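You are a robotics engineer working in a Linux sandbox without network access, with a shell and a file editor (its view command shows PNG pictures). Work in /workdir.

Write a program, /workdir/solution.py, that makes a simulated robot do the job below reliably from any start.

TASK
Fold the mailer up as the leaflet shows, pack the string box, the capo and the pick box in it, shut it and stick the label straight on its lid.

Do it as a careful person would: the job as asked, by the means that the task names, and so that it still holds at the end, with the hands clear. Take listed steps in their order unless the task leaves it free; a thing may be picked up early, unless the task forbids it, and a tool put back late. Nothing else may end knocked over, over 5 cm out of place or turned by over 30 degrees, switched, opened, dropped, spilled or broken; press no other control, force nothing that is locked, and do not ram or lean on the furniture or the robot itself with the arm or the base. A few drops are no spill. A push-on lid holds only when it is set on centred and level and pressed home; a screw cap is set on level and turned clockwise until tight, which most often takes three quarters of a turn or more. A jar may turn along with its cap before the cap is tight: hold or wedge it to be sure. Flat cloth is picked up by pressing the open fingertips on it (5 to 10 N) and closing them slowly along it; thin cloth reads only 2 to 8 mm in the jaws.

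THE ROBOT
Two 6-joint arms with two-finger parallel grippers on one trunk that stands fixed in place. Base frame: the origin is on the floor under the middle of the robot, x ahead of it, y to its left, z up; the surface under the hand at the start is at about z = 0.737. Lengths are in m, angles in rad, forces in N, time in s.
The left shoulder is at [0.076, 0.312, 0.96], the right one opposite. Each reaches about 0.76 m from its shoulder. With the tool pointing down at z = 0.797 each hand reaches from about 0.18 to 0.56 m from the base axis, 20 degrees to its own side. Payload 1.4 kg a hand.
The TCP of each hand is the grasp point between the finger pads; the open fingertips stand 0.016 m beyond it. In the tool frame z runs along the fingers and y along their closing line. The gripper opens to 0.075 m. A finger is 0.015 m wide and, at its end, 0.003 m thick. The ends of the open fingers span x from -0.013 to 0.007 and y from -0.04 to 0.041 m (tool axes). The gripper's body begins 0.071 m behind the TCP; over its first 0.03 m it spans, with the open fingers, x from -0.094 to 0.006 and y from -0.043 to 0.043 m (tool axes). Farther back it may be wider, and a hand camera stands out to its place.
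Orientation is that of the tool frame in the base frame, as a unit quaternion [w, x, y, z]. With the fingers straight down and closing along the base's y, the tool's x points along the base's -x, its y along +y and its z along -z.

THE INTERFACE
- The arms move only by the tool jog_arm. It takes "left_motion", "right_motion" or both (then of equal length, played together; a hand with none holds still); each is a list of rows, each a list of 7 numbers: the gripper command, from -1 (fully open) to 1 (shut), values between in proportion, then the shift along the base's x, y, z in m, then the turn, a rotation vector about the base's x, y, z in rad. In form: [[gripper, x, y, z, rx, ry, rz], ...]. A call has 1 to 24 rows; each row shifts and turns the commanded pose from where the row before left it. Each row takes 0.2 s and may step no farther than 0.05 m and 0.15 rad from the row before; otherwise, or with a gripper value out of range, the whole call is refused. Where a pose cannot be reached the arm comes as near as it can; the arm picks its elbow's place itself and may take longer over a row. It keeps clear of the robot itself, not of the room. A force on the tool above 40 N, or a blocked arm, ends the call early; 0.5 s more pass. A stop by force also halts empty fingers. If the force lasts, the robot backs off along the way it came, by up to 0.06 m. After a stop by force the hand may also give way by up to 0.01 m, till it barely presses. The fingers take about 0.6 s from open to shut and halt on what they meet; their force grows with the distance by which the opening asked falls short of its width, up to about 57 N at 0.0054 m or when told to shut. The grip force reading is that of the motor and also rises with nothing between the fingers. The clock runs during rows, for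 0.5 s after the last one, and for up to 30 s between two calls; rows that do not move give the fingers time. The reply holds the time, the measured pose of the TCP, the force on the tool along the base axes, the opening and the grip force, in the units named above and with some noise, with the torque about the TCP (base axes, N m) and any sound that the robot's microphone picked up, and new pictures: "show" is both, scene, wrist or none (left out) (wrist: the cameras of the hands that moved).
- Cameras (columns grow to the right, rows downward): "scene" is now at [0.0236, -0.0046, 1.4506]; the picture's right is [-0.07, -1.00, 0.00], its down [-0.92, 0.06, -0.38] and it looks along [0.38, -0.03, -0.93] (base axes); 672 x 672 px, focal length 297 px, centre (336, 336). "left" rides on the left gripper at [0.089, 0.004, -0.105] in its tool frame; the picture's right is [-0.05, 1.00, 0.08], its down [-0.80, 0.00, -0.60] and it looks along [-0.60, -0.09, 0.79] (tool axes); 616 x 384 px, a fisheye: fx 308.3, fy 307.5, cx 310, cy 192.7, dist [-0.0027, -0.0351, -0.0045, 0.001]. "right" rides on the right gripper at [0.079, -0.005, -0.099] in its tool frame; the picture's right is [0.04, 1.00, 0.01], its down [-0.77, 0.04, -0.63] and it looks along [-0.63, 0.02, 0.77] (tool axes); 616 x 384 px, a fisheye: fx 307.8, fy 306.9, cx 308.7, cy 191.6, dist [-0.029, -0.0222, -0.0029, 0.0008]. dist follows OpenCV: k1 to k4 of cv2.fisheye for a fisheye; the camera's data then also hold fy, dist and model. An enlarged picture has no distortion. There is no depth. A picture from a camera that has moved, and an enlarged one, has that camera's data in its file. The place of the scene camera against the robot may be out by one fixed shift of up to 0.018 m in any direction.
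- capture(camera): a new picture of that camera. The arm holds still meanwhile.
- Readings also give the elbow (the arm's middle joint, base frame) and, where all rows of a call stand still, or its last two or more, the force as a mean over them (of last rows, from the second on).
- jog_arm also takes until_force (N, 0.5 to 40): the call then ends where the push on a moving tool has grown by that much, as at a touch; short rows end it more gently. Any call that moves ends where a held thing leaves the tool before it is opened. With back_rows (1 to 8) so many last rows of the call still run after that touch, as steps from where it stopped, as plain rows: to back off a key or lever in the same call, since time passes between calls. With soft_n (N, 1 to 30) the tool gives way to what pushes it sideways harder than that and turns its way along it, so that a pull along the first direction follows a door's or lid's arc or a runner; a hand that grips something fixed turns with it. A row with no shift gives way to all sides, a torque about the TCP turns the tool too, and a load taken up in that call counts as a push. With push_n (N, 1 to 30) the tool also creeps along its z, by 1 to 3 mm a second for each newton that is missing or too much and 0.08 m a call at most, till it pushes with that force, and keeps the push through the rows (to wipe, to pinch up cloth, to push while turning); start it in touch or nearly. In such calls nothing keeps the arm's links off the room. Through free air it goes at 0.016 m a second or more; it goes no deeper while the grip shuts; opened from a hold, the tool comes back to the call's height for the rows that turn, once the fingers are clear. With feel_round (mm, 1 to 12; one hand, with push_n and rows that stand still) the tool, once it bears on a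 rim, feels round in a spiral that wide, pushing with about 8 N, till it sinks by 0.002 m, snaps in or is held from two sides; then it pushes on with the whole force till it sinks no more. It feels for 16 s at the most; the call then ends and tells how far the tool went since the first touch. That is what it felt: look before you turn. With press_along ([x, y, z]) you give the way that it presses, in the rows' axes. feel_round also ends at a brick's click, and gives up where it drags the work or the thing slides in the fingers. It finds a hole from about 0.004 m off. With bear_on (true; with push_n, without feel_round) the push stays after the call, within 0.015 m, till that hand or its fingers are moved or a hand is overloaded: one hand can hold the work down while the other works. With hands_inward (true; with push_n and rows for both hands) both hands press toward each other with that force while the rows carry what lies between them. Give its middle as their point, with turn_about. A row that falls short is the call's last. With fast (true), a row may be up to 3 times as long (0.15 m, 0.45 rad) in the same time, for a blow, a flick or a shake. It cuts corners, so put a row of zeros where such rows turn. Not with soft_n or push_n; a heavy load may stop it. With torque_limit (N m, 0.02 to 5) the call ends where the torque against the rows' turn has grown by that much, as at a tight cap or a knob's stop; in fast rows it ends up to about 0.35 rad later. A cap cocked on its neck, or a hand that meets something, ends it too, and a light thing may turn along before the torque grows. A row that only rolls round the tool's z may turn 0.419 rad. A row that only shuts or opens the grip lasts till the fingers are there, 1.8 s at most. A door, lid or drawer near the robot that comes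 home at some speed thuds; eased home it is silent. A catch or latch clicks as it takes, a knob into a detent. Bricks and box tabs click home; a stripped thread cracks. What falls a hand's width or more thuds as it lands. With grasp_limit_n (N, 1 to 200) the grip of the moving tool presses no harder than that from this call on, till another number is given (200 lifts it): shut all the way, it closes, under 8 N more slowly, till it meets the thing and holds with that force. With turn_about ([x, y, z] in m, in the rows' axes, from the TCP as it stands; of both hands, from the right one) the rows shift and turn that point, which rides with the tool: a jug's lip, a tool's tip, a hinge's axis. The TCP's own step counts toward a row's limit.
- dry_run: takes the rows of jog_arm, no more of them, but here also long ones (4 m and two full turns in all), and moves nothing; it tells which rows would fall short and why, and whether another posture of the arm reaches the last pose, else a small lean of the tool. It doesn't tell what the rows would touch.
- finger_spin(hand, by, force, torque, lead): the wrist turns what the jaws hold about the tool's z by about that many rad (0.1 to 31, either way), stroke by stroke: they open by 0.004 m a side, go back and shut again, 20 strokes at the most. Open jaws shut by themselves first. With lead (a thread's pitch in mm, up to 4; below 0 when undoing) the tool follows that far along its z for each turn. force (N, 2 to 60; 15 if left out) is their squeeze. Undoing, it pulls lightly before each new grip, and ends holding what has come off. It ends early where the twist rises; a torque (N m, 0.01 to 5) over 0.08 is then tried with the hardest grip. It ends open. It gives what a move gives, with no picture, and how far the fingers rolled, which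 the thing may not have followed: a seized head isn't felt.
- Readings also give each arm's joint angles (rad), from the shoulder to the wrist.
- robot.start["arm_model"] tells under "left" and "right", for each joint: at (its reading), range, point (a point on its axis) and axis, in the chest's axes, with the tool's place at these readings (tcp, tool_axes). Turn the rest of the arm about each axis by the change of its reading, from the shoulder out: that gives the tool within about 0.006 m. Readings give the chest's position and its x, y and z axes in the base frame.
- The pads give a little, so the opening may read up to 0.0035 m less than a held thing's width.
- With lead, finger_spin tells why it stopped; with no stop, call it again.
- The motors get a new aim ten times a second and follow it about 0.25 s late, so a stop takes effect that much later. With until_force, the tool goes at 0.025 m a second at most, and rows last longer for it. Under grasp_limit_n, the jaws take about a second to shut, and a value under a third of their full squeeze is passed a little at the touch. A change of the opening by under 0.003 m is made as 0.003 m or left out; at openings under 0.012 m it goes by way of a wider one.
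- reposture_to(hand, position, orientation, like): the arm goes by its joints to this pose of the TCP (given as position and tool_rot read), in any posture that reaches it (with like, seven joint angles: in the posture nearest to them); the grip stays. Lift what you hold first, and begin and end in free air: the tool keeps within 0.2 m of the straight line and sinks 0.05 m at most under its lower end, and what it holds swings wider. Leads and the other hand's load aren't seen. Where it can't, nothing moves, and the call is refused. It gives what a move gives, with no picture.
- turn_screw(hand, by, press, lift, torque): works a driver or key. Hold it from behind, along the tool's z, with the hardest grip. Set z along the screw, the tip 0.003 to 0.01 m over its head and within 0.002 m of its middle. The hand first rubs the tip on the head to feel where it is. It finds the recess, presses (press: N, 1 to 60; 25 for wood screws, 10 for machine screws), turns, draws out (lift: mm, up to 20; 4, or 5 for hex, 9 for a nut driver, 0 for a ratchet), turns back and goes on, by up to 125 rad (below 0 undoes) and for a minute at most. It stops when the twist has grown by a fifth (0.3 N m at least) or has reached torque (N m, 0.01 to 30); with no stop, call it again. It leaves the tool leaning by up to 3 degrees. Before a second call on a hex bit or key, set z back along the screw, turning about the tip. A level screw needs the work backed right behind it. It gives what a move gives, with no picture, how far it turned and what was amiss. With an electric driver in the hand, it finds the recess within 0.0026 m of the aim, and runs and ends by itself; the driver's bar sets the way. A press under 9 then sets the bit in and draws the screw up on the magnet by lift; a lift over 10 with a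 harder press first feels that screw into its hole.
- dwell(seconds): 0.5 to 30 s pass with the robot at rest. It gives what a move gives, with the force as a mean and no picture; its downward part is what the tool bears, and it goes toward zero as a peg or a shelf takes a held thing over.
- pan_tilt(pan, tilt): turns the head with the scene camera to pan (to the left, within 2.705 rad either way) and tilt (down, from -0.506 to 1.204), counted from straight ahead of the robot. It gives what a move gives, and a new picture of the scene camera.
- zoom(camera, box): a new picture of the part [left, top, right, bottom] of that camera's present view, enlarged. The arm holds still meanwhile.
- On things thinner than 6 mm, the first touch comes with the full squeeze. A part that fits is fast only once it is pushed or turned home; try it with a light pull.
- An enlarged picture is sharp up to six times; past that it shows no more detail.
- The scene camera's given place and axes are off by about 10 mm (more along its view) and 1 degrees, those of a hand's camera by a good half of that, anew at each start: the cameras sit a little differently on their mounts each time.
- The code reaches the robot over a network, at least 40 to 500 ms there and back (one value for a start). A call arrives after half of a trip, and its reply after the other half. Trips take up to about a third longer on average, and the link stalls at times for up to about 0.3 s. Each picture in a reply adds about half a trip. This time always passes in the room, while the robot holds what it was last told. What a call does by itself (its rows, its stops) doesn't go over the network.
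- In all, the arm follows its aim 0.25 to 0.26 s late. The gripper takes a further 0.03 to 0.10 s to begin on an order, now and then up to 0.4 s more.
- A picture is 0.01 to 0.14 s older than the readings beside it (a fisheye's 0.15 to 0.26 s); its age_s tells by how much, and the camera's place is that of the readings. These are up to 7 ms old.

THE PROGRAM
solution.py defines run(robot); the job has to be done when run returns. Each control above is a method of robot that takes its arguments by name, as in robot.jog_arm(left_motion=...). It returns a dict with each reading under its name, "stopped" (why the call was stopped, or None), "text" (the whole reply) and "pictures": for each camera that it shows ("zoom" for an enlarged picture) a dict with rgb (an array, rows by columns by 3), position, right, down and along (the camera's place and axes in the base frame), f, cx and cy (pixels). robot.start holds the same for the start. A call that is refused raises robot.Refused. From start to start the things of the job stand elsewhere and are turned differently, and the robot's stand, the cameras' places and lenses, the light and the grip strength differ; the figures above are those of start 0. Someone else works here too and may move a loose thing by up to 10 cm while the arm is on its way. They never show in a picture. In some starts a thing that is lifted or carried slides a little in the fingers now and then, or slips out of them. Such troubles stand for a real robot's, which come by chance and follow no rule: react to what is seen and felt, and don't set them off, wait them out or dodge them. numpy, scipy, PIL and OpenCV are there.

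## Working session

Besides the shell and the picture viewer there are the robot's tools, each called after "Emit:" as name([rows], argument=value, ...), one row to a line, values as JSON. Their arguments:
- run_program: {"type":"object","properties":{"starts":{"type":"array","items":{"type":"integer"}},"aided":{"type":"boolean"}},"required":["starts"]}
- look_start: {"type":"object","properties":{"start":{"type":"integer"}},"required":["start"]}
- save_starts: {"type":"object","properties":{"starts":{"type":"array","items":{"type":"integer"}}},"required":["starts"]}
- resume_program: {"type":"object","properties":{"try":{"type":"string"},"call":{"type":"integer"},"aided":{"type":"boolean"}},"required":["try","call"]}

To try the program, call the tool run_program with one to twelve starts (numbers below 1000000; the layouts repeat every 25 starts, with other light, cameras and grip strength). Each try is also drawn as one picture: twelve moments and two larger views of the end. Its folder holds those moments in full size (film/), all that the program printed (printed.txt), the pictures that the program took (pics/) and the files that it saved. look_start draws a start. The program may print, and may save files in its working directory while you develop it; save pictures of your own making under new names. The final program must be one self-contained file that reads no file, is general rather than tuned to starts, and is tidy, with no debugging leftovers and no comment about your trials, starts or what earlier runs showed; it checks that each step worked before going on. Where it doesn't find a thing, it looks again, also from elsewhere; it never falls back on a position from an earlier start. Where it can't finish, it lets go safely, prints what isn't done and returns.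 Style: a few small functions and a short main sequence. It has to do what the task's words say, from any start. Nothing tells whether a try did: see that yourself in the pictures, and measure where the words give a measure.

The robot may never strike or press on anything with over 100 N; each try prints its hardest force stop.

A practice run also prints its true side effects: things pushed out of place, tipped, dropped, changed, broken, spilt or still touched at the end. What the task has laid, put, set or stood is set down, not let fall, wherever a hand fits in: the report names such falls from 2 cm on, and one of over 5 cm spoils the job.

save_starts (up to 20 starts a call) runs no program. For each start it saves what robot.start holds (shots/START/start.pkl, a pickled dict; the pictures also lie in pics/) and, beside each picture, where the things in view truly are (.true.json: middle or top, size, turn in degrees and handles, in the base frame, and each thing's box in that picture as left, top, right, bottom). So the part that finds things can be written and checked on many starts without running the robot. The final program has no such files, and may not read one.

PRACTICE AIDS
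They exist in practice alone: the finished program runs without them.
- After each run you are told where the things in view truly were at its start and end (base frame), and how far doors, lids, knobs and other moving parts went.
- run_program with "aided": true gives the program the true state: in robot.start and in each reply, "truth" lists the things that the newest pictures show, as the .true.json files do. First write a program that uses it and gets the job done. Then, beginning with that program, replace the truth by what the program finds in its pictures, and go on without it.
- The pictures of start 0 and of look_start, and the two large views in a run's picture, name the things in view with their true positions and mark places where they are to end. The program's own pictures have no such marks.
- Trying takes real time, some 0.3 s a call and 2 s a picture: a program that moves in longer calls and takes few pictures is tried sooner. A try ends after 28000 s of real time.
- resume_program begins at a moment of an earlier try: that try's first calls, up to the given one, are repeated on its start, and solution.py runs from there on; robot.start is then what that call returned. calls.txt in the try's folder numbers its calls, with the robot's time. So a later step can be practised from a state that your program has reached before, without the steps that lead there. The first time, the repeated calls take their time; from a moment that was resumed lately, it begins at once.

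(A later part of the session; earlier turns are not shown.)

```bash
cd /workdir && cat src/f_fold.py src/g_walls.py src/h_sides.py
```

```text
# ---------------------------------------------------------------- handling card

SIDE = {"left": -1, "right": 1}
OTHER = {"left": "right", "right": "left"}
LEANS = [(tilt, leaning([np.cos(toward), np.sin(toward), 0], tilt, roll)) for tilt in (0, 15, 30, 43, 55)
         for toward in rad(np.arange(0, 360 if tilt else 1, 30)) for roll in range(-120, 121, 30)]


class Hinge:
    """Places and tool axes about a point of a crease as it lies now (mm, degrees; 0 is unfolded)."""

    def __init__(self, rig, name, place, side=1):
        parent, (u, v), (a, b), _ = PANELS[name]
        R, t = rig.world.panels()[parent]
        self.point = t + R @ A([place if a else u, v if a else place, CARD / 2]) / 1000
        self.axis, self.flat = R @ [a, b, 0] * side, R @ [-b, a, 0] * side

    def along(self, angle):
        return rot(self.axis * rad(angle)) @ self.flat

    def at(self, radius, angle, ahead=0.0):
        return self.point + (self.along(angle) * radius + self.along(angle + 90) * ahead) / 1000

    def tool(self, angle, lean, camera):
        """The hand stands out at this angle, closes across the crease, leans along it and has its camera that way."""
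        return frame(-self.along(angle) - self.axis * np.tan(rad(lean)), x=self.axis * camera)

    def pushing(self, length, angle, R, gap, overlap=14):
        """The pose in which one open finger's pad, reaching that far over the panel's far edge, holds it at this angle."""
        z, y = R[:, 2], R[:, 1] * np.sign(np.cross(R[:, 1], R[:, 2]) @ self.axis)
        inward = z / np.linalg.norm(np.cross(z, self.axis)) if z @ self.along(angle + 90) < 0 else -self.along(angle)
        return Pose(self.at(length, angle, -CARD / 2) + inward * overlap / 1000 + y * gap / 2, R, gap)

    def turned(self, pose, angle, force=0.0):
        R = rot(self.axis * rad(angle))
        arm = R @ (pose.p - self.point)
        return Pose(self.point + arm, R @ pose.R, pose.gap, force * unit(np.cross(self.axis, arm)))


def pin_options(rig, spots, force):
    """Ways for a hand to hold the card down at one of these spots (dislike, u, v)."""
    return [(dislike + (tilt / 35) ** 2, [Pose(p + 0.02 * UP, R), Pose(p, R, 0.0, -force * UP)])
            for dislike, u, v in spots for p in [rig.at(u, v, CARD)] for tilt, R in LEANS]


def above(pose, height=0.015):
    return pose.moved(UP * height, force=np.zeros(3))


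def press_down(rig, poses):
    """Touch the card first and only then bear on it, so that it does not slide."""
    rig.move({h: [above(p, 0.004), above(p, -0.003), p] for h, p in poses.items()}, step=0.008)


def let_up(rig, *hands):
    rig.move({h: [above(rig.goal[h], 0), above(rig.goal[h], 0.02)] for h in hands}, step=0.015)


def set_to(rig, hand, options, spots, force, handled, **degrees):
    """Choose a hand's way, bring it to the beginning, and let the other hand hold the card down clear of the fold."""
    other, world = OTHER[hand], rig.world
    ways = rig.best({hand: options, other: pin_options(rig, spots, force)}, {hand: world.card(handled), other: world.card(**degrees)})
    rig.travel({hand: ways[hand][0], other: ways[other][0]})
    press_down(rig, {other: ways[other][1]})
    return ways[hand]


def slide(rig, shift, turn):
    """Carry the flat blank over the table under both hands."""
    R0, t0 = rig.world.box()
    motion = [(rot(UP * turn * s), t0 + shift * s) for s in np.linspace(0, 1, 5)]
    options = {h: [] for h in HANDS}
    for hand, (u, v) in product(HANDS, [(-125, 0), (125, 0), (-70, -88), (70, -88), (-70, 88), (70, 88), (0, -88), (0, 140)]):
        track = [t + R @ R0 @ A([u, v, CARD]) / 1000 for R, t in motion]
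        dislike = 3 + SIDE[hand] * (track[2] - motion[2][1])[1] / 0.04
        options[hand] += [(dislike + (tilt / 25) ** 2, [Pose(p, R, 0.0, -5 * UP) for p in track]) for tilt, R in LEANS[::2] if dislike < 3]
    ways = rig.best(options)
    rig.travel({h: above(way[0]) for h, way in ways.items()})
    press_down(rig, {h: way[0] for h, way in ways.items()})
    rig.move({h: [b.moved(force=2.5 * unit(b.p - a.p + 1e-9) - 5 * UP) for a, b in zip(way, way[1:])] + way[-1:]
              for h, way in ways.items()}, step=0.012)
    let_up(rig, *HANDS)
    rig.world.x[rig.world.BOX] += [*shift, 0, 0, turn]
    rig.world.loosen(0.01, 4)


def prise_way(hinge, radius, angle, lean, camera, grip=4.5):
    """One finger's pad presses on a flat panel's cut edge and takes it up by friction."""
    R = hinge.tool(84, lean, camera)
    finger = R[:, 1] * np.sign(R[:, 1] @ hinge.flat) * 0.025 - UP * 0.006 * abs(np.sin(rad(lean)))

    def pose(r, a, height, inward=0.0, lift=0.0):
        return Pose(hinge.at(radius + r, a) + UP * (height - CARD / 2) / 1000 - finger, R, 0.05,
                    lift * hinge.along(a + 90) - inward * hinge.along(a))
    return [pose(7, 0, 22), pose(4, 0, 4), pose(4, 0, -4), pose(4, 0, -2, 0, -3.5), pose(-1, 0, -2, grip, -3.5), pose(-1, 0, 7, grip, 1)] + [
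        pose(-1, angle * s, 0, grip, 1) for s in (0.3, 0.5, 0.75, 1)]


def prise(rig, hand, way):
    """Take a flat panel up by its edge; a finger that slips over the edge shoots inward and tries again."""
    inward = unit(way[4].force * LEVEL)
    for attempt in range(5):
        rig.move({hand: way[:2]}, step=0.012)
        rig.settle(hand, within=0.0012)
        rig.push(hand, way[2:4], step=0.004)
        rig.push(hand, way[4:5], step=0.004, wait=2)
        before = (rig.pose(hand)[0] - way[5].p) @ inward
        rig.push(hand, way[5:6], step=0.004)
        print("prise %.4f %.4f" % (before, (rig.pose(hand)[0] - way[5].p) @ inward))
        if (rig.pose(hand)[0] - way[5].p) @ inward < min(0.009, before + 0.004):
            return rig.push(hand, way[6:], step=0.01)
        rig.push(hand, [way[0].moved(inward * 0.02)], step=0.012)
    raise Trouble("a flap does not come up from the table")


FINGER_EDGES = np.concatenate([np.linspace(b[k], b[k + 4], 12) for b in hand_blocks(0)[:2] for k in range(12)])


def sweep_way(hinge, radius, angles, R, depth, out=None):
    """Shut fingers push a panel round its crease. They reach behind it by depth, past its far edge or the one facing out."""
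    hull = FINGER_EDGES @ R.T * 1000

    def pose(angle):
        behind = hull[hull @ (hinge.along(angle) if out is None else out) < depth]
        return Pose(hinge.at(radius, angle, -(behind @ hinge.along(angle + 90)).max()), R)
    return [pose(a) for a in angles]
# ---------------------------------------------------------------- front and back walls

END = {"left": "L", "right": "R"}
FORE = {"front": -1, "back": 1}


def tilted(rig, toward, tilt, camera):
    """Tool axes for a hand that leans by tilt toward a way (u, v), with its camera toward a way (u, v, w)."""
    return frame(-rig.way(*toward) * np.sin(rad(tilt)) - UP * np.cos(rad(tilt)), x=rig.way(*camera))


def ear_handle_options(rig, hand, wall):
    """Ways to prise an ear up, take it by its faces, tip its wall up with it and press it flat again."""
    name, crease, f = wall[0] + "ear" + END[hand], Hinge(rig, wall, 0), FORE[wall]
    edge, ear = Hinge(rig, name, 82 * f), Hinge(rig, name, 87 * f)
    for slant, lean, camera, lift in product((-8, 0, 8), (-24, -12, 0, 12, 24), (1, -1), (44, 54)):
        R, way = ear.tool(56, lean, camera), prise_way(edge, 57.2, 56, slant, camera, 3.5)
        way += [ear.pushing(r, 0, R, 0.07, 0).moved(UP * h) for r, h in ((70, 0.03), (63, 0.004), (45, 0.004))] + [Pose(ear.at(25, 56), R)]
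        way += [crease.turned(way[-1], a) for a in (lift / 2, lift)]
        way += [way[-1].moved(-0.045 * way[-1].R[:, 2], gap=0.04)]
        way += [Pose(rig.at(SIDE[hand] * u, f * v, w), way[0].R) for u, v, w in ((128, 58, 70), (132, 64, 30), (138, 69, 4))]
        yield (slant / 5) ** 2 + abs(lean) / 20 + (54 - lift) / 5, way


def front_sweep_options(rig, hand, peak):
    """Ways to push the front wall up and over with one open finger."""
    start = rig.world.angle("front")
    for u, lean, camera, first in product((26, 45), (-30, -15, 0, 15, 30), (1, -1), (62, 72)):
        wall = Hinge(rig, "front", SIDE[hand] * u)
        way = [wall.pushing(55, a, wall.tool(np.interp(a, (20, 110), (first, 90)), lean, camera), 0.035, 12)
               .moved(force=f * wall.along(a + 90)) for a, f in zip(np.linspace(start, peak, 11), [0] + [4.5] * 10)]
        yield (lean / 25) ** 2 + first / 10 + u / 10 - 8.8, [way[0].moved(rig.way(0, -1) * 0.012 + UP * h) for h in (0.045, 0)] + way


def lid_raise_options(rig, hand, peak):
    """Ways to take the lid, and the back wall with it, up by a finger behind its wing."""
    s, start = SIDE[hand], rig.world.angle("back")
    for near, far, tilt, first in product((-0.6, -0.35, -0.1), (-0.1, 0.1), (60, 70), (54, 64)):
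        way = []
        for angle in (start - 3, *np.linspace(start + 10, peak, 6)):
            def varied(*values):
                return np.interp(angle, (start, 40, 70, 100), values)
            R = tilted(rig, (s, varied(near, near / 2, far, far)), varied(first, 80, 75, tilt), (0, -1, 0))
            u = varied(113, 110, 103, 96)
            hinge = Hinge(rig, "back", s * u)
            pose = sweep_way(hinge, varied(130, 130, 125, 120), [angle], R, 133 - u, rig.way(s, 0))[0]
            way.append(pose.moved(UP * max(0, rig.at(0, 0, 3)[2] - pose.p[2]), force=varied(0, 2, 2, 2) * hinge.along(angle + 90)))
        yield (64 - first) / 5 - 2 * near - 4 * far, [way[0].moved(rig.way(s, 0, 0.8) * 0.06), way[0].moved(rig.way(s, 0, 0.2) * 0.03)] + way + [
            above(way[-2], 0), above(way[-4], 0), above(way[-4], 0).moved(rig.way(s, 0) * 0.055)]


def lid_over_options(rig, hand, peak):
    """Ways to lay the standing lid over the floor, by a finger that slides from behind its tuck flap toward the wall."""
    s, start = SIDE[hand], rig.world.angle("back")
    for toward, first, camera in product((-0.25, -0.05, 0.15), (55, 68, 80), (0, 1, 3)):
        way = []
        for angle, r, u, tilt, roll, force in (
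                (start - 5, 190, 56, first, 0, 0), (start + 12, 190, 56, first, 0, 1), (88, 190, 56, first, 0, 1),
                (100, 190, 56, first, 0, 1), (113, 188, 56, first, 0, 1.2), (128, 175, 55, 50, 0.1, 1.3),
                (139, 135, 45, 35, 0.3, 1.7), (149, 95, 35, 25, 0.7, 2.4), (peak, 68, 30, 20, 1, 3.5)):
            hinge, R = Hinge(rig, "back", s * u), tilted(rig, (s, toward), tilt, (s * roll * camera, -1, 0))
            way.append(sweep_way(hinge, r, [angle], R, 27, rig.way(s, 0))[0].moved(force=force * hinge.along(angle + 90)))
        yield 1 - camera / 3 - 4 * toward, [way[0].moved(rig.way(s, 0) * 0.05)] + way + [above(pose, 0) for pose in way[-2:0:-1]] + [
            above(way[1], 0).moved(rig.way(s, 0) * 0.05)]
# ---------------------------------------------------------------- ears and side walls

def ear_fold_options(rig, hand, wall, peak):
    """Ways to push an ear of a standing wall round with the shut fingers."""
    s, f = SIDE[hand], FORE[wall]
    name = wall[0] + "ear" + END[hand]
    ear, upward = Hinge(rig, name, 86 * f), Hinge(rig, wall, 0).along(rig.world.angle(wall))
    for first, last, roll in product(((25, 0), (45, 0), (45, 0.4)), ((20, 0), (30, -1), (30, -4), (42, -1.5)), range(-120, 121, 30)):
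        way = []
        for angle in np.linspace(rig.world.angle(name) - 16, peak, 10):
            a, b = (Pose(UP, leaning(rig.way(s, toward * (f > 0)), tilt, roll)) for tilt, toward in (first, last))
            way += sweep_way(ear, 43, [angle], a.toward(b, np.interp(angle, (30, 130), (0, 1))).R, 21, upward)
        yield (first[0] / 40) ** 2 + (last[0] / 40) ** 2, [way[0].moved(-0.04 * way[0].R[:, 2])] + way + [way[-3].moved(-0.045 * way[-3].R[:, 2])]


def side_lift_options(rig, hand):
    """Ways to prise a side flap up, take its inner wall by the faces and bend both of its main creases."""
    s, outer = SIDE[hand], Hinge(rig, "outer" + END[hand], -8)

    def top(angle):
        hinge = Hinge(rig, "outer" + END[hand], -8)
        hinge.point = outer.at(55, angle)
        return hinge
    for slant, lean, camera in product((-8, 0, 8), (0, 12, 24, 32), (s, -s)):
        def held(angle, direction, radius=25, gap=0.0, force=0.0):
            return Pose(top(angle).at(radius, direction), outer.tool(direction, s * lean, camera), gap, force * outer.along(angle + 90))
        way = prise_way(outer, 114.6, 20, slant, camera, 8)[:6] + [
            prise_way(top(7), 59.6, a, np.interp(a, (20, 80), (slant, s * lean)), camera, grip)[-1]
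            for a, grip in ((10, 7), (30, 5.5), (48, 4.5), (65, 4), (80, 3.5), (93, 2.5))]
        R = outer.tool(72, s * lean, camera)
        way += [top(0).pushing(r, a, R, gap, 0) for r, a, gap in ((82, 75, 0.05), (82, 55, 0), (82, 30, 0), (69, 8, 0))]
        way += [top(lift).pushing(59.6, a, R, 0, 16).moved(force=1.8 * outer.along(a + 90))
                for a, lift in ((45, 7), (75, 7), (100, 6), (120, 4), (140, 1), (155, 0), (168, 0))]
        way += [top(0).pushing(59.6, a, R, 0, 16) for a in (150, 120, 90, 60)]
        way += [held(0, 80, 80), held(0, 88, 75, 0.06), held(0, 88, gap=0.06), held(0, 88)]
        way += [held(20, 94, force=4.5), held(42, 98, force=4.5), held(62, 102, force=4)]
        way += [held(34, 100), held(30, 100, gap=0.04), held(30, 92, 75, OPEN)]
        yield (slant / 5) ** 2 + lean / 20, way


def side_roll_options(rig, hand):
    """Ways to stand a side wall up with one finger, tip its inner wall over with the other and squeeze it home."""
    s, start = SIDE[hand], rig.world.angle("outer" + END[hand])
    for place, lean, camera in product((-6, -16), (12, 20, 28), (s, -s)):
        outer = Hinge(rig, "outer" + END[hand], place)

        def fork(angle, tool, gap=OPEN, overlap=12, force=3.5, length=56):
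            pose = outer.pushing(length, angle, outer.tool(tool, s * lean, camera), max(gap, 0.0094), overlap)
            return pose.moved(gap=gap, force=force * outer.along(angle + 90))
        way = [fork(start, 85, overlap=-30, force=0, length=75), fork(start - 6, 65, overlap=-15, force=0, length=66), fork(start - 10, 55, overlap=8, force=0)]
        way += [fork(35, 52), fork(55, 46), fork(72, 40), fork(85, 36)]
        way += [fork(angle, tool, gap, overlap, 2.5) for angle, tool, gap, overlap in (
            (84, 36, 0.04, 12), (84, 55, 0.04, 13), (84, 72, 0.04, 16), (85, 84, 0.044, 22), (86, 90, 0.044, 32), (87, 90, 0.04, 42))]
        way += [fork(88, 90, 0, 42, 1), fork(90, 93, 0, 50, 0)]
        yield (lean / 25) ** 2 - place / 20, way + [fork(90, 90, 0.03, overlap, 0).moved(outer.flat * 0.008) for overlap in (48, -25)]


def press_home(rig, hand, squeeze, deep):
    """Work the inner wall in over the ears, then stroke it down till its tabs click into the floor."""
    for attempt in range(8):
        rig.move({hand: [squeeze]}, step=0.008, wait=4, grasp_limit_n=200)
        gap = rig.gap(hand)
        if gap < 0.012:
            rig.move({hand: [squeeze, deep.moved(force=-18 * UP)]}, step=0.012, wait=4, grasp_limit_n=22)
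            rig.move({hand: [deep]}, step=0.015)
            if rig.heard("click"):
                return
        rig.move({hand: [squeeze.moved(gap=gap + 0.016)]}, step=0.008, wait=1, grasp_limit_n=200)
    raise Trouble("a side wall does not click in")


def take_wall(rig, hand):
    """Grip a finished side wall."""
    s, options = SIDE[hand], []
    for place, lean in product((-24,), (20, 26)):
        outer = Hinge(rig, "outer" + END[hand], place)
        grip = Pose(outer.at(18, 90, 3.3), outer.tool(90, s * lean, s))
        options.append(((lean / 25) ** 2 - place / 20, [grip.moved(-0.06 * grip.R[:, 2], gap=0.04), grip.moved(gap=0.04), grip]))
    way = rig.best({hand: options}, {hand: rig.world.card([name for name in PANELS if name[-1] == END[hand] and "wing" not in name])})[hand]
    rig.travel({hand: way[0]})
    rig.move({hand: way[1:]}, step=0.02, wait=3)


def carry(rig, hand, shift, turn):
    """Draw the mailer over the table by the wall that the hand holds."""
    middle, grip = rig.at(0, 0), rig.goal[hand]
    way = [Pose(middle + shift * k + rot(UP * turn * k) @ (grip.p - middle), rot(UP * turn * k) @ grip.R) for k in np.linspace(0, 1, 5)]
    rig.move(rig.best({hand: [(0, way)]}), step=0.015, turn=0.08)
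    rig.world.x[rig.world.BOX] += [*shift, 0, 0, turn]
    rig.world.loosen(0.01, 4)


def bear_on(rig, hand, force):
    """Press the held wall down, with a twist that keeps the mailer's far end on the table too."""
    p, R = rig.pose(hand)
    rig.move({hand: [Pose(p, rot(rig.way(0, -SIDE[hand]) * force * 0.005) @ R, 0.0, -force * UP)]}, step=0.012)
```

```bash
cd /workdir && cat src/i_pack.py src/j_lid.py dev/dbg.py
```

```text
# ---------------------------------------------------------------- packing

SLOT = {"string box": 52, "pick box": -54, "capo": -2}      # where each thing goes, along u (mm)


def pack_options(rig, thing, u):
    """Ways to take a thing by its sides and set it down in the mailer, its length from front to back."""
    middle, axes, half = thing
    across = np.arctan2(*(rig.way(0, 1) @ axes)[1::-1]) % np.pi
    for quarter, lean, side, v, turn in product(range(4), (-30, -15, 0, 15, 25, 35), (0, -7, 7, -14, 14), (4, -10), (across, across - np.pi)):
        width, base = 2 * half[1 - quarter % 2], axes @ rot(UP * quarter * np.pi / 2)
        if width > 0.063 or v - half[0] * 1000 < -45:
            continue
        level = base @ rot([0, -rad(lean), 0]) @ DOWN
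        pick = Pose(middle + UP * (0.007 - half[2]), rot(base[:, 0] * rad(side)) @ level, min(width + 0.026, OPEN))
        place = Pose(rig.at(u, v, CARD + 7 + abs(u) / 25), rot(rig.way(0, -1) * u / 440) @ rot(UP * turn) @ level)
        way = [pick.moved(-0.06 * pick.R[:, 2]), pick, pick.moved(gap=0.0), pick.moved(UP * 0.025, gap=0.0)]
        way += [Pose(pick.p + (place.p - pick.p) * k + UP * 0.072, rot(UP * turn * k) @ level) for k in (0.1, 0.4, 0.7, 1)]
        way += [place.moved(UP * 0.026), place] + [place.moved(UP * h, gap=width + 0.007) for h in (0, 0.07)]
        yield (lean / 25) ** 2 + (side / 5) ** 2 + (4 - v) / 10 + 3 * (quarter % 2), way


def pack(rig, name):
    hand = "left"
    way = rig.best({hand: list(pack_options(rig, rig.obstacles.pop(name), SLOT[name]))})[hand]
    rig.travel({hand: way[0]})
    rig.view(hand)
    rig.move({hand: [way[1].toward(way[0], 0.3)]})
    rig.settle(hand, within=0.0015)
    rig.move({hand: way[1:2]}, step=0.012)
    rig.move({hand: way[2:3]}, wait=5, grasp_limit_n=10)
    rig.move({hand: way[3:9]}, step=0.025, turn=0.12)
    rig.settle(hand, within=0.0015)
    rig.view(hand)
    rig.move({hand: way[9:10]}, step=0.01)
    rig.move({hand: way[10:]}, step=0.015)
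    rig.trim[hand] *= 0
# ---------------------------------------------------------------- the lid

def backstop_options(rig, hand):
    """Ways to stand the shut fingers on the table right behind the back wall."""
    s = SIDE[hand]
    for u, tilt, away in product((38, 48), (44, 52), (0.02, 0.15)):
        stop = Pose(rig.at(s * u, 74, 1), tilted(rig, (s, away), tilt, (0, -1, 0)), 0.0, -10 * UP)
        yield u / 10 - 3.8 + 5 * away, [above(stop, 0.02).moved(rig.way(s, 0.4) * far) for far in (0.09, 0.01)] + [stop]


def wing_options(rig, hand, peak):
    """Ways to take a wing of the standing lid by its faces from above and bend it in."""
    name, s = "wing" + END[hand], SIDE[hand]
    wing, start = Hinge(rig, name, 198), rig.world.angle(name)
    for lean in (50, 58, 65):
        def held(angle, gap=0.0, back=0.0):
            R = wing.tool(angle, -s * lean, s)
            return Pose(wing.at(29, angle) - back * R[:, 2], R, gap)
        yield (lean - 50) / 4, [held(start, 0.04, 0.05), held(start, 0.04)] + [held(angle) for angle in np.linspace(start, peak, 8)] + [
            held(90), held(90, 0.03), held(90, 0.03, 0.06)]


def tuck_options(rig, hand):
    """Ways to take the tuck flap by its faces and bend it forward."""
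    s, a, b = SIDE[hand], rig.world.angle("lid"), rig.world.angle("tuck")
    for u, lean, camera, peak in product((0, s * 25), (0, 15, 30, 42), (1, -1), (105, 96, 87)):
        lid, tuck = Hinge(rig, "lid", u), Hinge(rig, "lid", u)

        def held(angle, bend, radius=27, gap=0.0):
            tuck.point = lid.at(119.5, angle)
            return Pose(tuck.at(radius, angle + bend), tuck.tool(angle + bend, s * lean, camera), gap)
        way = [held(a, b, 75, 0.05), held(a, b, gap=0.05)] + [held(*angles) for angles in np.linspace((a, b), (-6, peak), 6)]
        yield (lean / 30) ** 2 + (105 - peak) / 4 + abs(u) / 50, way + [held(0, 0.58 * peak, r, gap) for r, gap in ((27, 0), (27, 0.04), (75, 0.04))]


def shut_options(rig, hand):
    """Ways to lead the lid down with one finger on the tuck flap, steering that in behind the front wall, and the other on the lid."""
    s, a, b = SIDE[hand], rig.world.angle("lid"), rig.world.angle("tuck")
    play = rig.way(0, 1) * (rig.local(rig.pose(OTHER[hand])[0])[1] - 68) / 1000
    for lean, camera in product((0, 12, 24, 34), (1, -1)):
        lid, tuck, way = Hinge(rig, "lid", -s * 45), Hinge(rig, "lid", -s * 45), []
        for angle, bend, tool, gap, back, down in (
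                (a, b, 10, 0.05, 0, 0), (a + 12, b + 8, 10, 0.05, 0, 1), (30, 78, 10, 0.05, 0, 2.5), (41, 100, 16, 0.046, 2, 2.5),
                (49, 116, 22, 0.039, 2.3, 2.3), (57, 119, 26, 0.039, 2, 2), (66, 118, 30, 0.039, 1.5, 2), (75, 116, 32, 0.039, 1.5, 2)):
            tuck.point, R = lid.at(119.5, angle) + play * (back > 0), lid.tool(tool, s * lean, camera)
            way.append(Pose(tuck.at(38, angle + bend, -CARD / 2) - gap / 2 * lid.along(tool + 90), R, gap, back * rig.way(0, 1) - down * UP))
        way += [lid.pushing(119.5, angle, lid.tool(tool, s * lean, camera), gap, reach).moved(play, force=-down * UP)
                for angle, tool, gap, reach, down in ((75, 12, 0.044, 40, 1.5), (77, -8, 0.06, 42, 1.5), (91, -8, 0.06, 42, 4))]
        yield (lean / 20) ** 2, [way[0].moved(-far * lid.along(a + b + 110)) for far in (0.03, 0.007)] + way + [above(way[-1], 0.07)]
# ---- development helpers
import pickle,base64,zlib,time
np.set_printoptions(suppress=True,precision=1,linewidth=170)
_call=Rig.call
def _c(self,control,**k):
    r=_call(self,control,**k); self.n=getattr(self,'n',0)+1
    if control=='jog_arm':
        extra=[l for l in r['text'].split('\n') if l and not l.startswith(('t:','left_','right_','chest','head','truth','left joints','right joints','pictures','stops so far'))]
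        if r['stopped'] or extra:
            print('  !',self.n,r['stopped'],[e[:12]+'..'+e[-100:] for e in extra]); self.bad=getattr(self,'bad',0)+('reach' in r['text'])
            if self.bad>3: raise SystemExit
    return r
Rig.call=_c
def mark(rig,name):
    d={k:v for k,v in rig.__dict__.items() if k not in('robot','now','arms','world','head')}
    d['goal']={h:tuple(g) for h,g in rig.goal.items()}
    d['W']={k:v for k,v in rig.world.__dict__.items() if k not in('arms','prior')}
    d['arms']={h:a.__dict__ for h,a in rig.arms.items()}; d['now']={k:v for k,v in rig.now.items() if k not in('pictures','truth')}
    if hasattr(rig,'head'): d['head']={k:(v if k!='rgb' else v.shape) for k,v in rig.head.__dict__.items() if k!='marks'}
    pickle.dump(d,open(f'mark_{name}.pkl','wb')); print('mark',name,rig.n,'t',rig.now['t'])
def restore(robot):
    if type(robot).__name__=="Mock": robot.resume(pickle.loads(zlib.decompress(base64.b64decode(STATE))))
    d=pickle.loads(zlib.decompress(base64.b64decode(STATE))); rig=Rig.__new__(Rig); rig.robot=robot; rig.arms={}
    for h,a in d.pop('arms').items(): rig.arms[h]=Arm.__new__(Arm); rig.arms[h].__dict__=a
    for a in rig.arms.values(): a.p,a.R,a.points,a.axes=a.forward(a.UPRIGHT); a.at=a.UPRIGHT
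    rig.world=World(rig.arms); rig.world.__dict__.update(d.pop('W'))
    if 'head' in d: rig.head=View.__new__(View); rig.head.__dict__=d.pop('head'); rig.head.rgb=np.zeros(rig.head.rgb,np.uint8)
    rig.__dict__.update(d); rig.now.update(robot.start)
    rig.goal={h:Pose(*g) if len(g)>2 else Pose(*g,OPEN) for h,g in rig.goal.items()}; return rig
def things(rig):
    t=rig.now.get('truth',[]); t=t['things'] if isinstance(t,dict) else t
    return {x['name']:x for x in t}
SHORT={'front wall':'front','back wall':'back','lid':'lid','tuck flap':'tuck'}
for s_,k_ in(('right','R'),('left','L')):
    for a_,b_ in(('front ear','fear'),('back ear','bear'),('outer wall','outer'),('wall top','top'),('inner wall','inner'),('lid wing','wing')): SHORT[s_+' '+a_]=b_+k_
def angles(rig):
    if type(rig.robot).__name__=='Mock': return {}
    return {SHORT[n[7:]]:t['now'] for n,t in things(rig).items() if n.startswith('mailer') and 'now' in t}
LAST={}
def tell(rig,tag=''):
    T=things(rig); m=T.get('mailer'); s=''
    if m: 
        b=np.r_[A(m['centre'])*1000,m['yaw'],m['tilt']]
        if np.abs(b-LAST.get('box',0)).max()>1.5: LAST['box']=b; s='box '+str(b.round().astype(int))
    a={k:v for k,v in sorted(angles(rig).items()) if abs(v-LAST.get(k,0))>1.5}; LAST.update(a)
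    print(' ',rig.n,tag,s,' '.join(f'{k}={v:.0f}' for k,v in a.items()))
def show(rig,h,tag=''):
    R=rig.world.box()[0]
    print(rig.n,tag,h[0],'at',rig.local(rig.pose(h)[0]),'lag',rig.lag(h)@R*1000,'F',A(rig.now[h+'_wrist_force'])@R,'gap %.1f'%(rig.now[h+'_finger_gap']*1000))
def peek(rig,u,v,w=20,half=.13,tag=''):
    V=rig.close_view(rig.at(u,v,w),half); tell(rig,tag); return V
def overlay(rig,view,name):
    im=view.rgb.copy(); uv,vis,good=view.marks
    for q,g in zip(uv[vis],good[vis]): cv2.circle(im,(int(round(q[0])),int(round(q[1]))),1,(0,255,0) if g else (255,0,0),-1)
    cv2.imwrite(f'ov_{rig.n:03d}_{name}.png',im[...,::-1])
def T(rig,du,dv,tilt,x=None,y=None):
    """tool leaning toward (du,dv) by tilt"""
    d=rig.way(du,dv); z=-d*np.sin(rad(tilt))-UP*np.cos(rad(tilt))
    return frame(z,x=None if x is None else rig.way(*x),y=None if y is None else rig.way(*y))
LOG=[]
def logq(rig,h):
    q=rig.joints(h); arm=rig.arms[h]; p,R,pts,ax=arm.forward(q); pr,Rr=read_pose(rig.now,h); ps,Rs=rig.sent[h]
    qc,_=arm.inverse(p+ps-pr,Rs@Rr.T@R,q,0); F=A(rig.now[h+'_wrist_force']); Tq=A(rig.now[h+'_wrist_torque']); tcp=A(rig.now[h+'_position'])
    tau=np.cross(ax,tcp-pts)@F+ax@Tq; LOG.append(np.r_[qc-q,tau]); pickle.dump(LOG,open('logq.pkl','wb'))
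def true_obstacles(rig):
    T=things(rig)
    for n in('string box','capo','pick box'):
        if n in T: t=T[n]; rig.obstacles[n]=(A(t['centre']),rot(UP*rad(t['yaw'])),A(t['size'])/2)
    if 'label' in T:
        t=T['label']; R=rot(UP*rad(t['yaw'])); rig.obstacles['feeder']=(A(t['centre'])+R@[0,.026,-.036],R,A([.06,.071,.04]))
_best=Rig.best
def describe(rig,P):
    R=rig.world.box()[0].T@P.R; b=-R[:,2]
    return f"{rig.local(P.p).round().astype(int)} tilt {np.degrees(np.arccos(b[2])):.0f}@{np.degrees(np.arctan2(b[1],b[0])):.0f} cam@{np.degrees(np.arctan2(R[1,0],R[0,0])):.0f}"
def _b(self,options,*a,**k):
    t=time.process_time(); w=_best(self,options,*a,**k); c,room,ch=self.verdict
    if not k.get('tips') or c>8: print('  plan cost %.1f room %.0f'%(c,room*1000),'%.1fs'%(time.process_time()-t),'travel' if k.get('tips') else ' | '.join(f'{h[0]} d{options[h][ch[h]][0]:.1f} '+describe(self,w[h][0]) for h in w))
    return w
Rig.best=_b
def relook(rig,h,way):
    w=rig.world; box=w.box(); v=rig.view(h); w.expect(2,**{k:a for k,a in angles(rig).items() if abs(a-w.angle(k))>.7}); w.loosen(); s=w.see(v); overlay(rig,v,h[0]); print('  relook %.2f'%s,(w.box()[1]-box[1])*1000); return rig.follow(way,box)
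def st(rig,h,ps,step=.008,tag='',**k):
    rig.move({h:ps},step=step,**k); rig.view(h); R=rig.world.box()[0]
    print(tag,rig.local(rig.pose(h)[0]).round().astype(int),'F',(A(rig.now[h+'_wrist_force'])@R).round().astype(int),'lag',(rig.lag(h)@R*1000).round().astype(int),'g%.1f'%(rig.now[h+'_finger_gap']*1000),end=''); tell(rig)
def look(rig,tag='',half=.27,**deg):
    w=rig.world; w.expect(2,**deg)
    if type(rig.robot).__name__=='Mock': return
    v=rig.close_view(rig.at(0,40,30),half); w.expect(2,**{k:a for k,a in angles(rig).items() if abs(a-w.angle(k))>.7}); w.search_box(v,.024,8); s=w.see(v); overlay(rig,v,'s'); tell(rig,tag); print('      seen %.2f'%s,w.x[w.BOX][:3]*1000,np.degrees(w.x[w.BOX][5]).round(1))
def tr(rig,h,ps,step=.012,tag='',pic=True,**k):
    for p in ps:
        rig.track(h,[p],step=step,**k); R=rig.world.box()[0]
        if pic: rig.view(h)
        else: rig.close_view(rig.at(0,20,30),.2)
        print(tag,rig.local(rig.pose(h)[0]).round().astype(int),'e',((p.p-rig.pose(h)[0])@R*1000).round().astype(int),'F',A(rig.now[h+'_wrist_force'])@R,'lag',(rig.lag(h)@R*1000).round().astype(int),'g%.1f'%(rig.now[h+'_finger_gap']*1000),end=''); tell(rig)
def moment(rig,h,hinge):
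    F=A(rig.now[h+'_wrist_force']); Tq=A(rig.now[h+'_wrist_torque']); tcp=A(rig.now[h+'_position'])
    return -(Tq+np.cross(tcp-hinge.point,F))@hinge.axis
def why(rig,h,options,card=None,n=4):
    card=rig.world.card() if card is None else card
    cost,room,balls=rig.rate(h,options,card,False); arm=rig.arms[h]
    sl=[arm.slack(arm.inverse(A([p.p for p in o[1]]),A([p.R for p in o[1]]))).min() for o in options]
    for i in np.lexsort((-A(sl),cost))[:n]:
        way=options[i][1]; q=arm.inverse(A([p.p for p in way]),A([p.R for p in way])); S=np.minimum(q-arm.range[:,0],arm.range[:,1]-q); c=balls[i,:,0]
        def at(M): k=np.unravel_index(M.argmin(),M.shape); return '%.0f@%d/%d'%(M.min()*1000,*k)
        s='table '+at((c[...,2]-RADII-rig.at(0,0)[2])+(np.arange(len(RADII))<2))
        for name,(middle,axes,half) in rig.obstacles.items():
            b=np.abs((c-middle)@axes)-half; D=np.linalg.norm(np.maximum(b,0),axis=2)+np.minimum(b.max(2),0)-RADII
            if D.min()<.02: s+=f' {name} '+at(D)
        print('  why',h[0],i,'cost %.1f d%.1f'%(cost[i],options[i][0]),'slack',at(S),s,'card',at(cKDTree(card).query(c)[0]-RADII+(np.arange(len(RADII))<2)),'|',describe(rig,way[len(way)//2]),'>',describe(rig,way[-1]))
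_b1=Rig.best
def _b2(self,options,cards=None,**k):
    try: w=_b1(self,options,cards,**k)
    except Trouble:
        for h in options: why(self,h,options[h],(cards or {}).get(h))
        raise
    if self.verdict[0]>10:
        for h in options: why(self,h,[options[h][self.verdict[2][h]]],(cards or {}).get(h))
    return w
Rig.best=_b2

WATCH=[None]
def _watch(rig,h,drift):
    if not WATCH[0]: return
    R=rig.world.box()[0]
    if WATCH[0]=='hand': rig.view(h)
    else: rig.close_view(rig.at(0,20,30),.2)
    print(rig.local(rig.pose(h)[0]).round().astype(int),'e',((rig.goal[h].p-rig.pose(h)[0])@R*1000).round().astype(int),'F',(A(rig.now[h+'_wrist_force'])@R).round().astype(int),'trim',(rig.trim[h]@R*1000).round().astype(int),'d',(drift@R*1000).round().astype(int)[:2],end=''); tell(rig)
Rig.watch=_watch
def handle(rig,wall):
    L,R=HANDS; f=FORE[wall]; ear=wall[0]+'earL'
    way=set_to(rig,L,list(ear_handle_options(rig,L,wall)),[(abs(u-10)/30+(50-v)/20,u,f*v) for u in(-10,20,50,80) for v in(30,48)],12,[ear,wall,'outerL'],**{wall:54})
    way=relook(rig,L,way); prise(rig,L,way[:10]); rig.trim[L]*=0
    rig.move({L:[way[9].moved(rig.way(-1,0,1)*.015,force=np.zeros(3)),way[10]]},step=.015)
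    st(rig,L,way[11:14],.01,'pinch',wait=3); st(rig,L,way[14:16],.008,'lift',turn=.08,wait=8)
    rig.move({L:[way[15].moved(gap=.04)]},wait=1); rig.move({L:way[16:18]},step=.025); rig.move({L:way[18:]+[way[-1].moved(force=-2*UP)]},step=.012,wait=5); let_up(rig,L,R)
    look(rig,**{wall:18,ear:9}); mark(rig,wall)
def ears(rig,h):
    w=rig.world; s=SIDE[h]
    for wall in('front','back'):
        ear=wall[0]+'ear'+END[h]; opts=list(ear_fold_options(rig,h,wall,170))
        if wall=='front' and not rig.goal[OTHER[h]].force.any(): way=set_to(rig,h,opts,[(abs(u-40)/30,-s*u,0) for u in(40,60,80)],16,[ear])
        else: way=rig.best({h:opts},{h:w.card([ear])})[h]; rig.travel({h:way[0]})
        rig.move({h:way[1:-1]},step=.015,wait=10); st(rig,h,way[-1:],.02); look(rig,**{ear:90})
def MOCK(rig): return type(rig.robot).__name__=='Mock'
def side(rig,h):
    w=rig.world; flap=[n+END[h] for n in('outer','top','inner')]
    way=rig.best({h:list(side_lift_options(rig,h))},{h:w.card(flap)})[h]
    rig.travel({h:way[0]}); way=relook(rig,h,way)
    prise(rig,h,way[:12])
    rig.call('dwell',seconds=1.5); rig.trim[h]*=0
    st(rig,h,way[12:16],.02,'off'); st(rig,h,way[16:23],.012,'top',wait=15); st(rig,h,way[23:30],.02,'over'); st(rig,h,way[30:31],.012,'pinch',wait=3); assert MOCK(rig) or rig.gap(h)>.001; mark(rig,'pinched'); sp(rig,h,way[31:34],.01,'lift',wait=12)
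    sp(rig,h,way[34:],.012,'open'); assert MOCK(rig) or angles(rig).get(flap[0],20)>15; look(rig,**{flap[0]:28,flap[1]:66}); mark(rig,'lifted')
    way=rig.best({h:list(side_roll_options(rig,h))},{h:w.card(flap+[e+END[h] for e in('fear','bear')])})[h]
    st(rig,h,way[:3],.02,'under'); rig.track(h,way[3:7]); rig.trim[h]*=0
    st(rig,h,way[7:-4],.008,'roll',wait=2); mark(rig,'roll')
    try: press_home(rig,h,*way[-4:-2])
    except Trouble as e: print(e)
    st(rig,h,way[-2:-1],wait=3,grasp_limit_n=200); st(rig,h,way[-1:],.02); look(rig,**{flap[0]:90,flap[1]:84,flap[2]:96}); mark(rig,'rolled')
PARK={'left':Pose(A([.26,.36,.93]),DOWN,OPEN),'right':Pose(A([.26,-.36,.93]),DOWN,OPEN)}
def sp(rig,h,ps,step=.008,tag='',**k):
    rig.push(h,ps,step=step,**k); rig.view(h); R=rig.world.box()[0]
    print(tag,rig.local(rig.pose(h)[0]),'F',(A(rig.now[h+'_wrist_force'])@R).round().astype(int),'lag',(rig.lag(h)@R*1000).round().astype(int),'g%.1f'%(rig.now[h+'_finger_gap']*1000),end=''); tell(rig)

_pose,_gap,_heard=Rig.pose,Rig.gap,Rig.heard
Rig.pose=lambda s,h: (s.goal[h].p.copy(),s.goal[h].R) if MOCK(s) else _pose(s,h)
Rig.gap=lambda s,h: max(s.goal[h].gap,.0022) if MOCK(s) else _gap(s,h)
Rig.heard=lambda s,n: 1 if MOCK(s) else _heard(s,n)

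def wing(rig,b,peak=152):
    w=rig.world; a=OTHER[b]; name='wing'+END[b]
    ways=rig.best({b:list(wing_options(rig,b,peak)),a:list(backstop_options(rig,a))},{b:w.card([name,'tuck','lid']),a:w.card(['back'])})
    rig.travel({h:ways[h][0] for h in ways}); way=ways[b]
    rig.move({a:ways[a][1:2]}); rig.settle(a,within=.0015); press_down(rig,{a:ways[a][2]})
    rig.move({b:way[1:3]},step=.02,wait=3,grasp_limit_n=200); assert rig.gap(b)>.001
    st(rig,b,way[3:-3],.015,'twist',wait=15); peek(rig,0,30,80,.22); rig.move({b:way[-3:]},step=.02)
    look(rig,**{name:.58*peak}); mark(rig,name); return ways[a]
def tuck(rig,b):
    w=rig.world; way=rig.best({b:list(tuck_options(rig,b))},{b:w.card(['tuck','lid','wingL','wingR'])})[b]
    rig.travel({b:way[0]}); st(rig,b,way[1:3],.02,'pinch',wait=3); st(rig,b,way[3:-3],.015,'twist',wait=15); peek(rig,0,30,80,.22); rig.move({b:way[-3:]},step=.02)
    look(rig,tuck=55,lid=0); mark(rig,'tuck')
def shut(rig,b):
    w=rig.world; way=rig.best({b:list(shut_options(rig,b))},{b:w.card(['lid','tuck','wingL','wingR'])})[b]
    rig.travel({b:way[0]}); rig.move({b:way[1:2]}); rig.settle(b,within=.0015); WATCH[0]='hand'
    WATCH[0]=None; print(rig.track(b,way[2:7],.016)); WATCH[0]='hand'; HOOK(rig); print(rig.track(b,way[7:10],.012)); rig.trim[b]*=.5; print(rig.track(b,way[10:13],.012)); WATCH[0]=None
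    rig.call('dwell',seconds=3)
    rig.trim[b]*=0; st(rig,b,way[-1:],.02); look(rig,lid=90,tuck=90); mark(rig,'shut')
def HOOK(rig): pass
```

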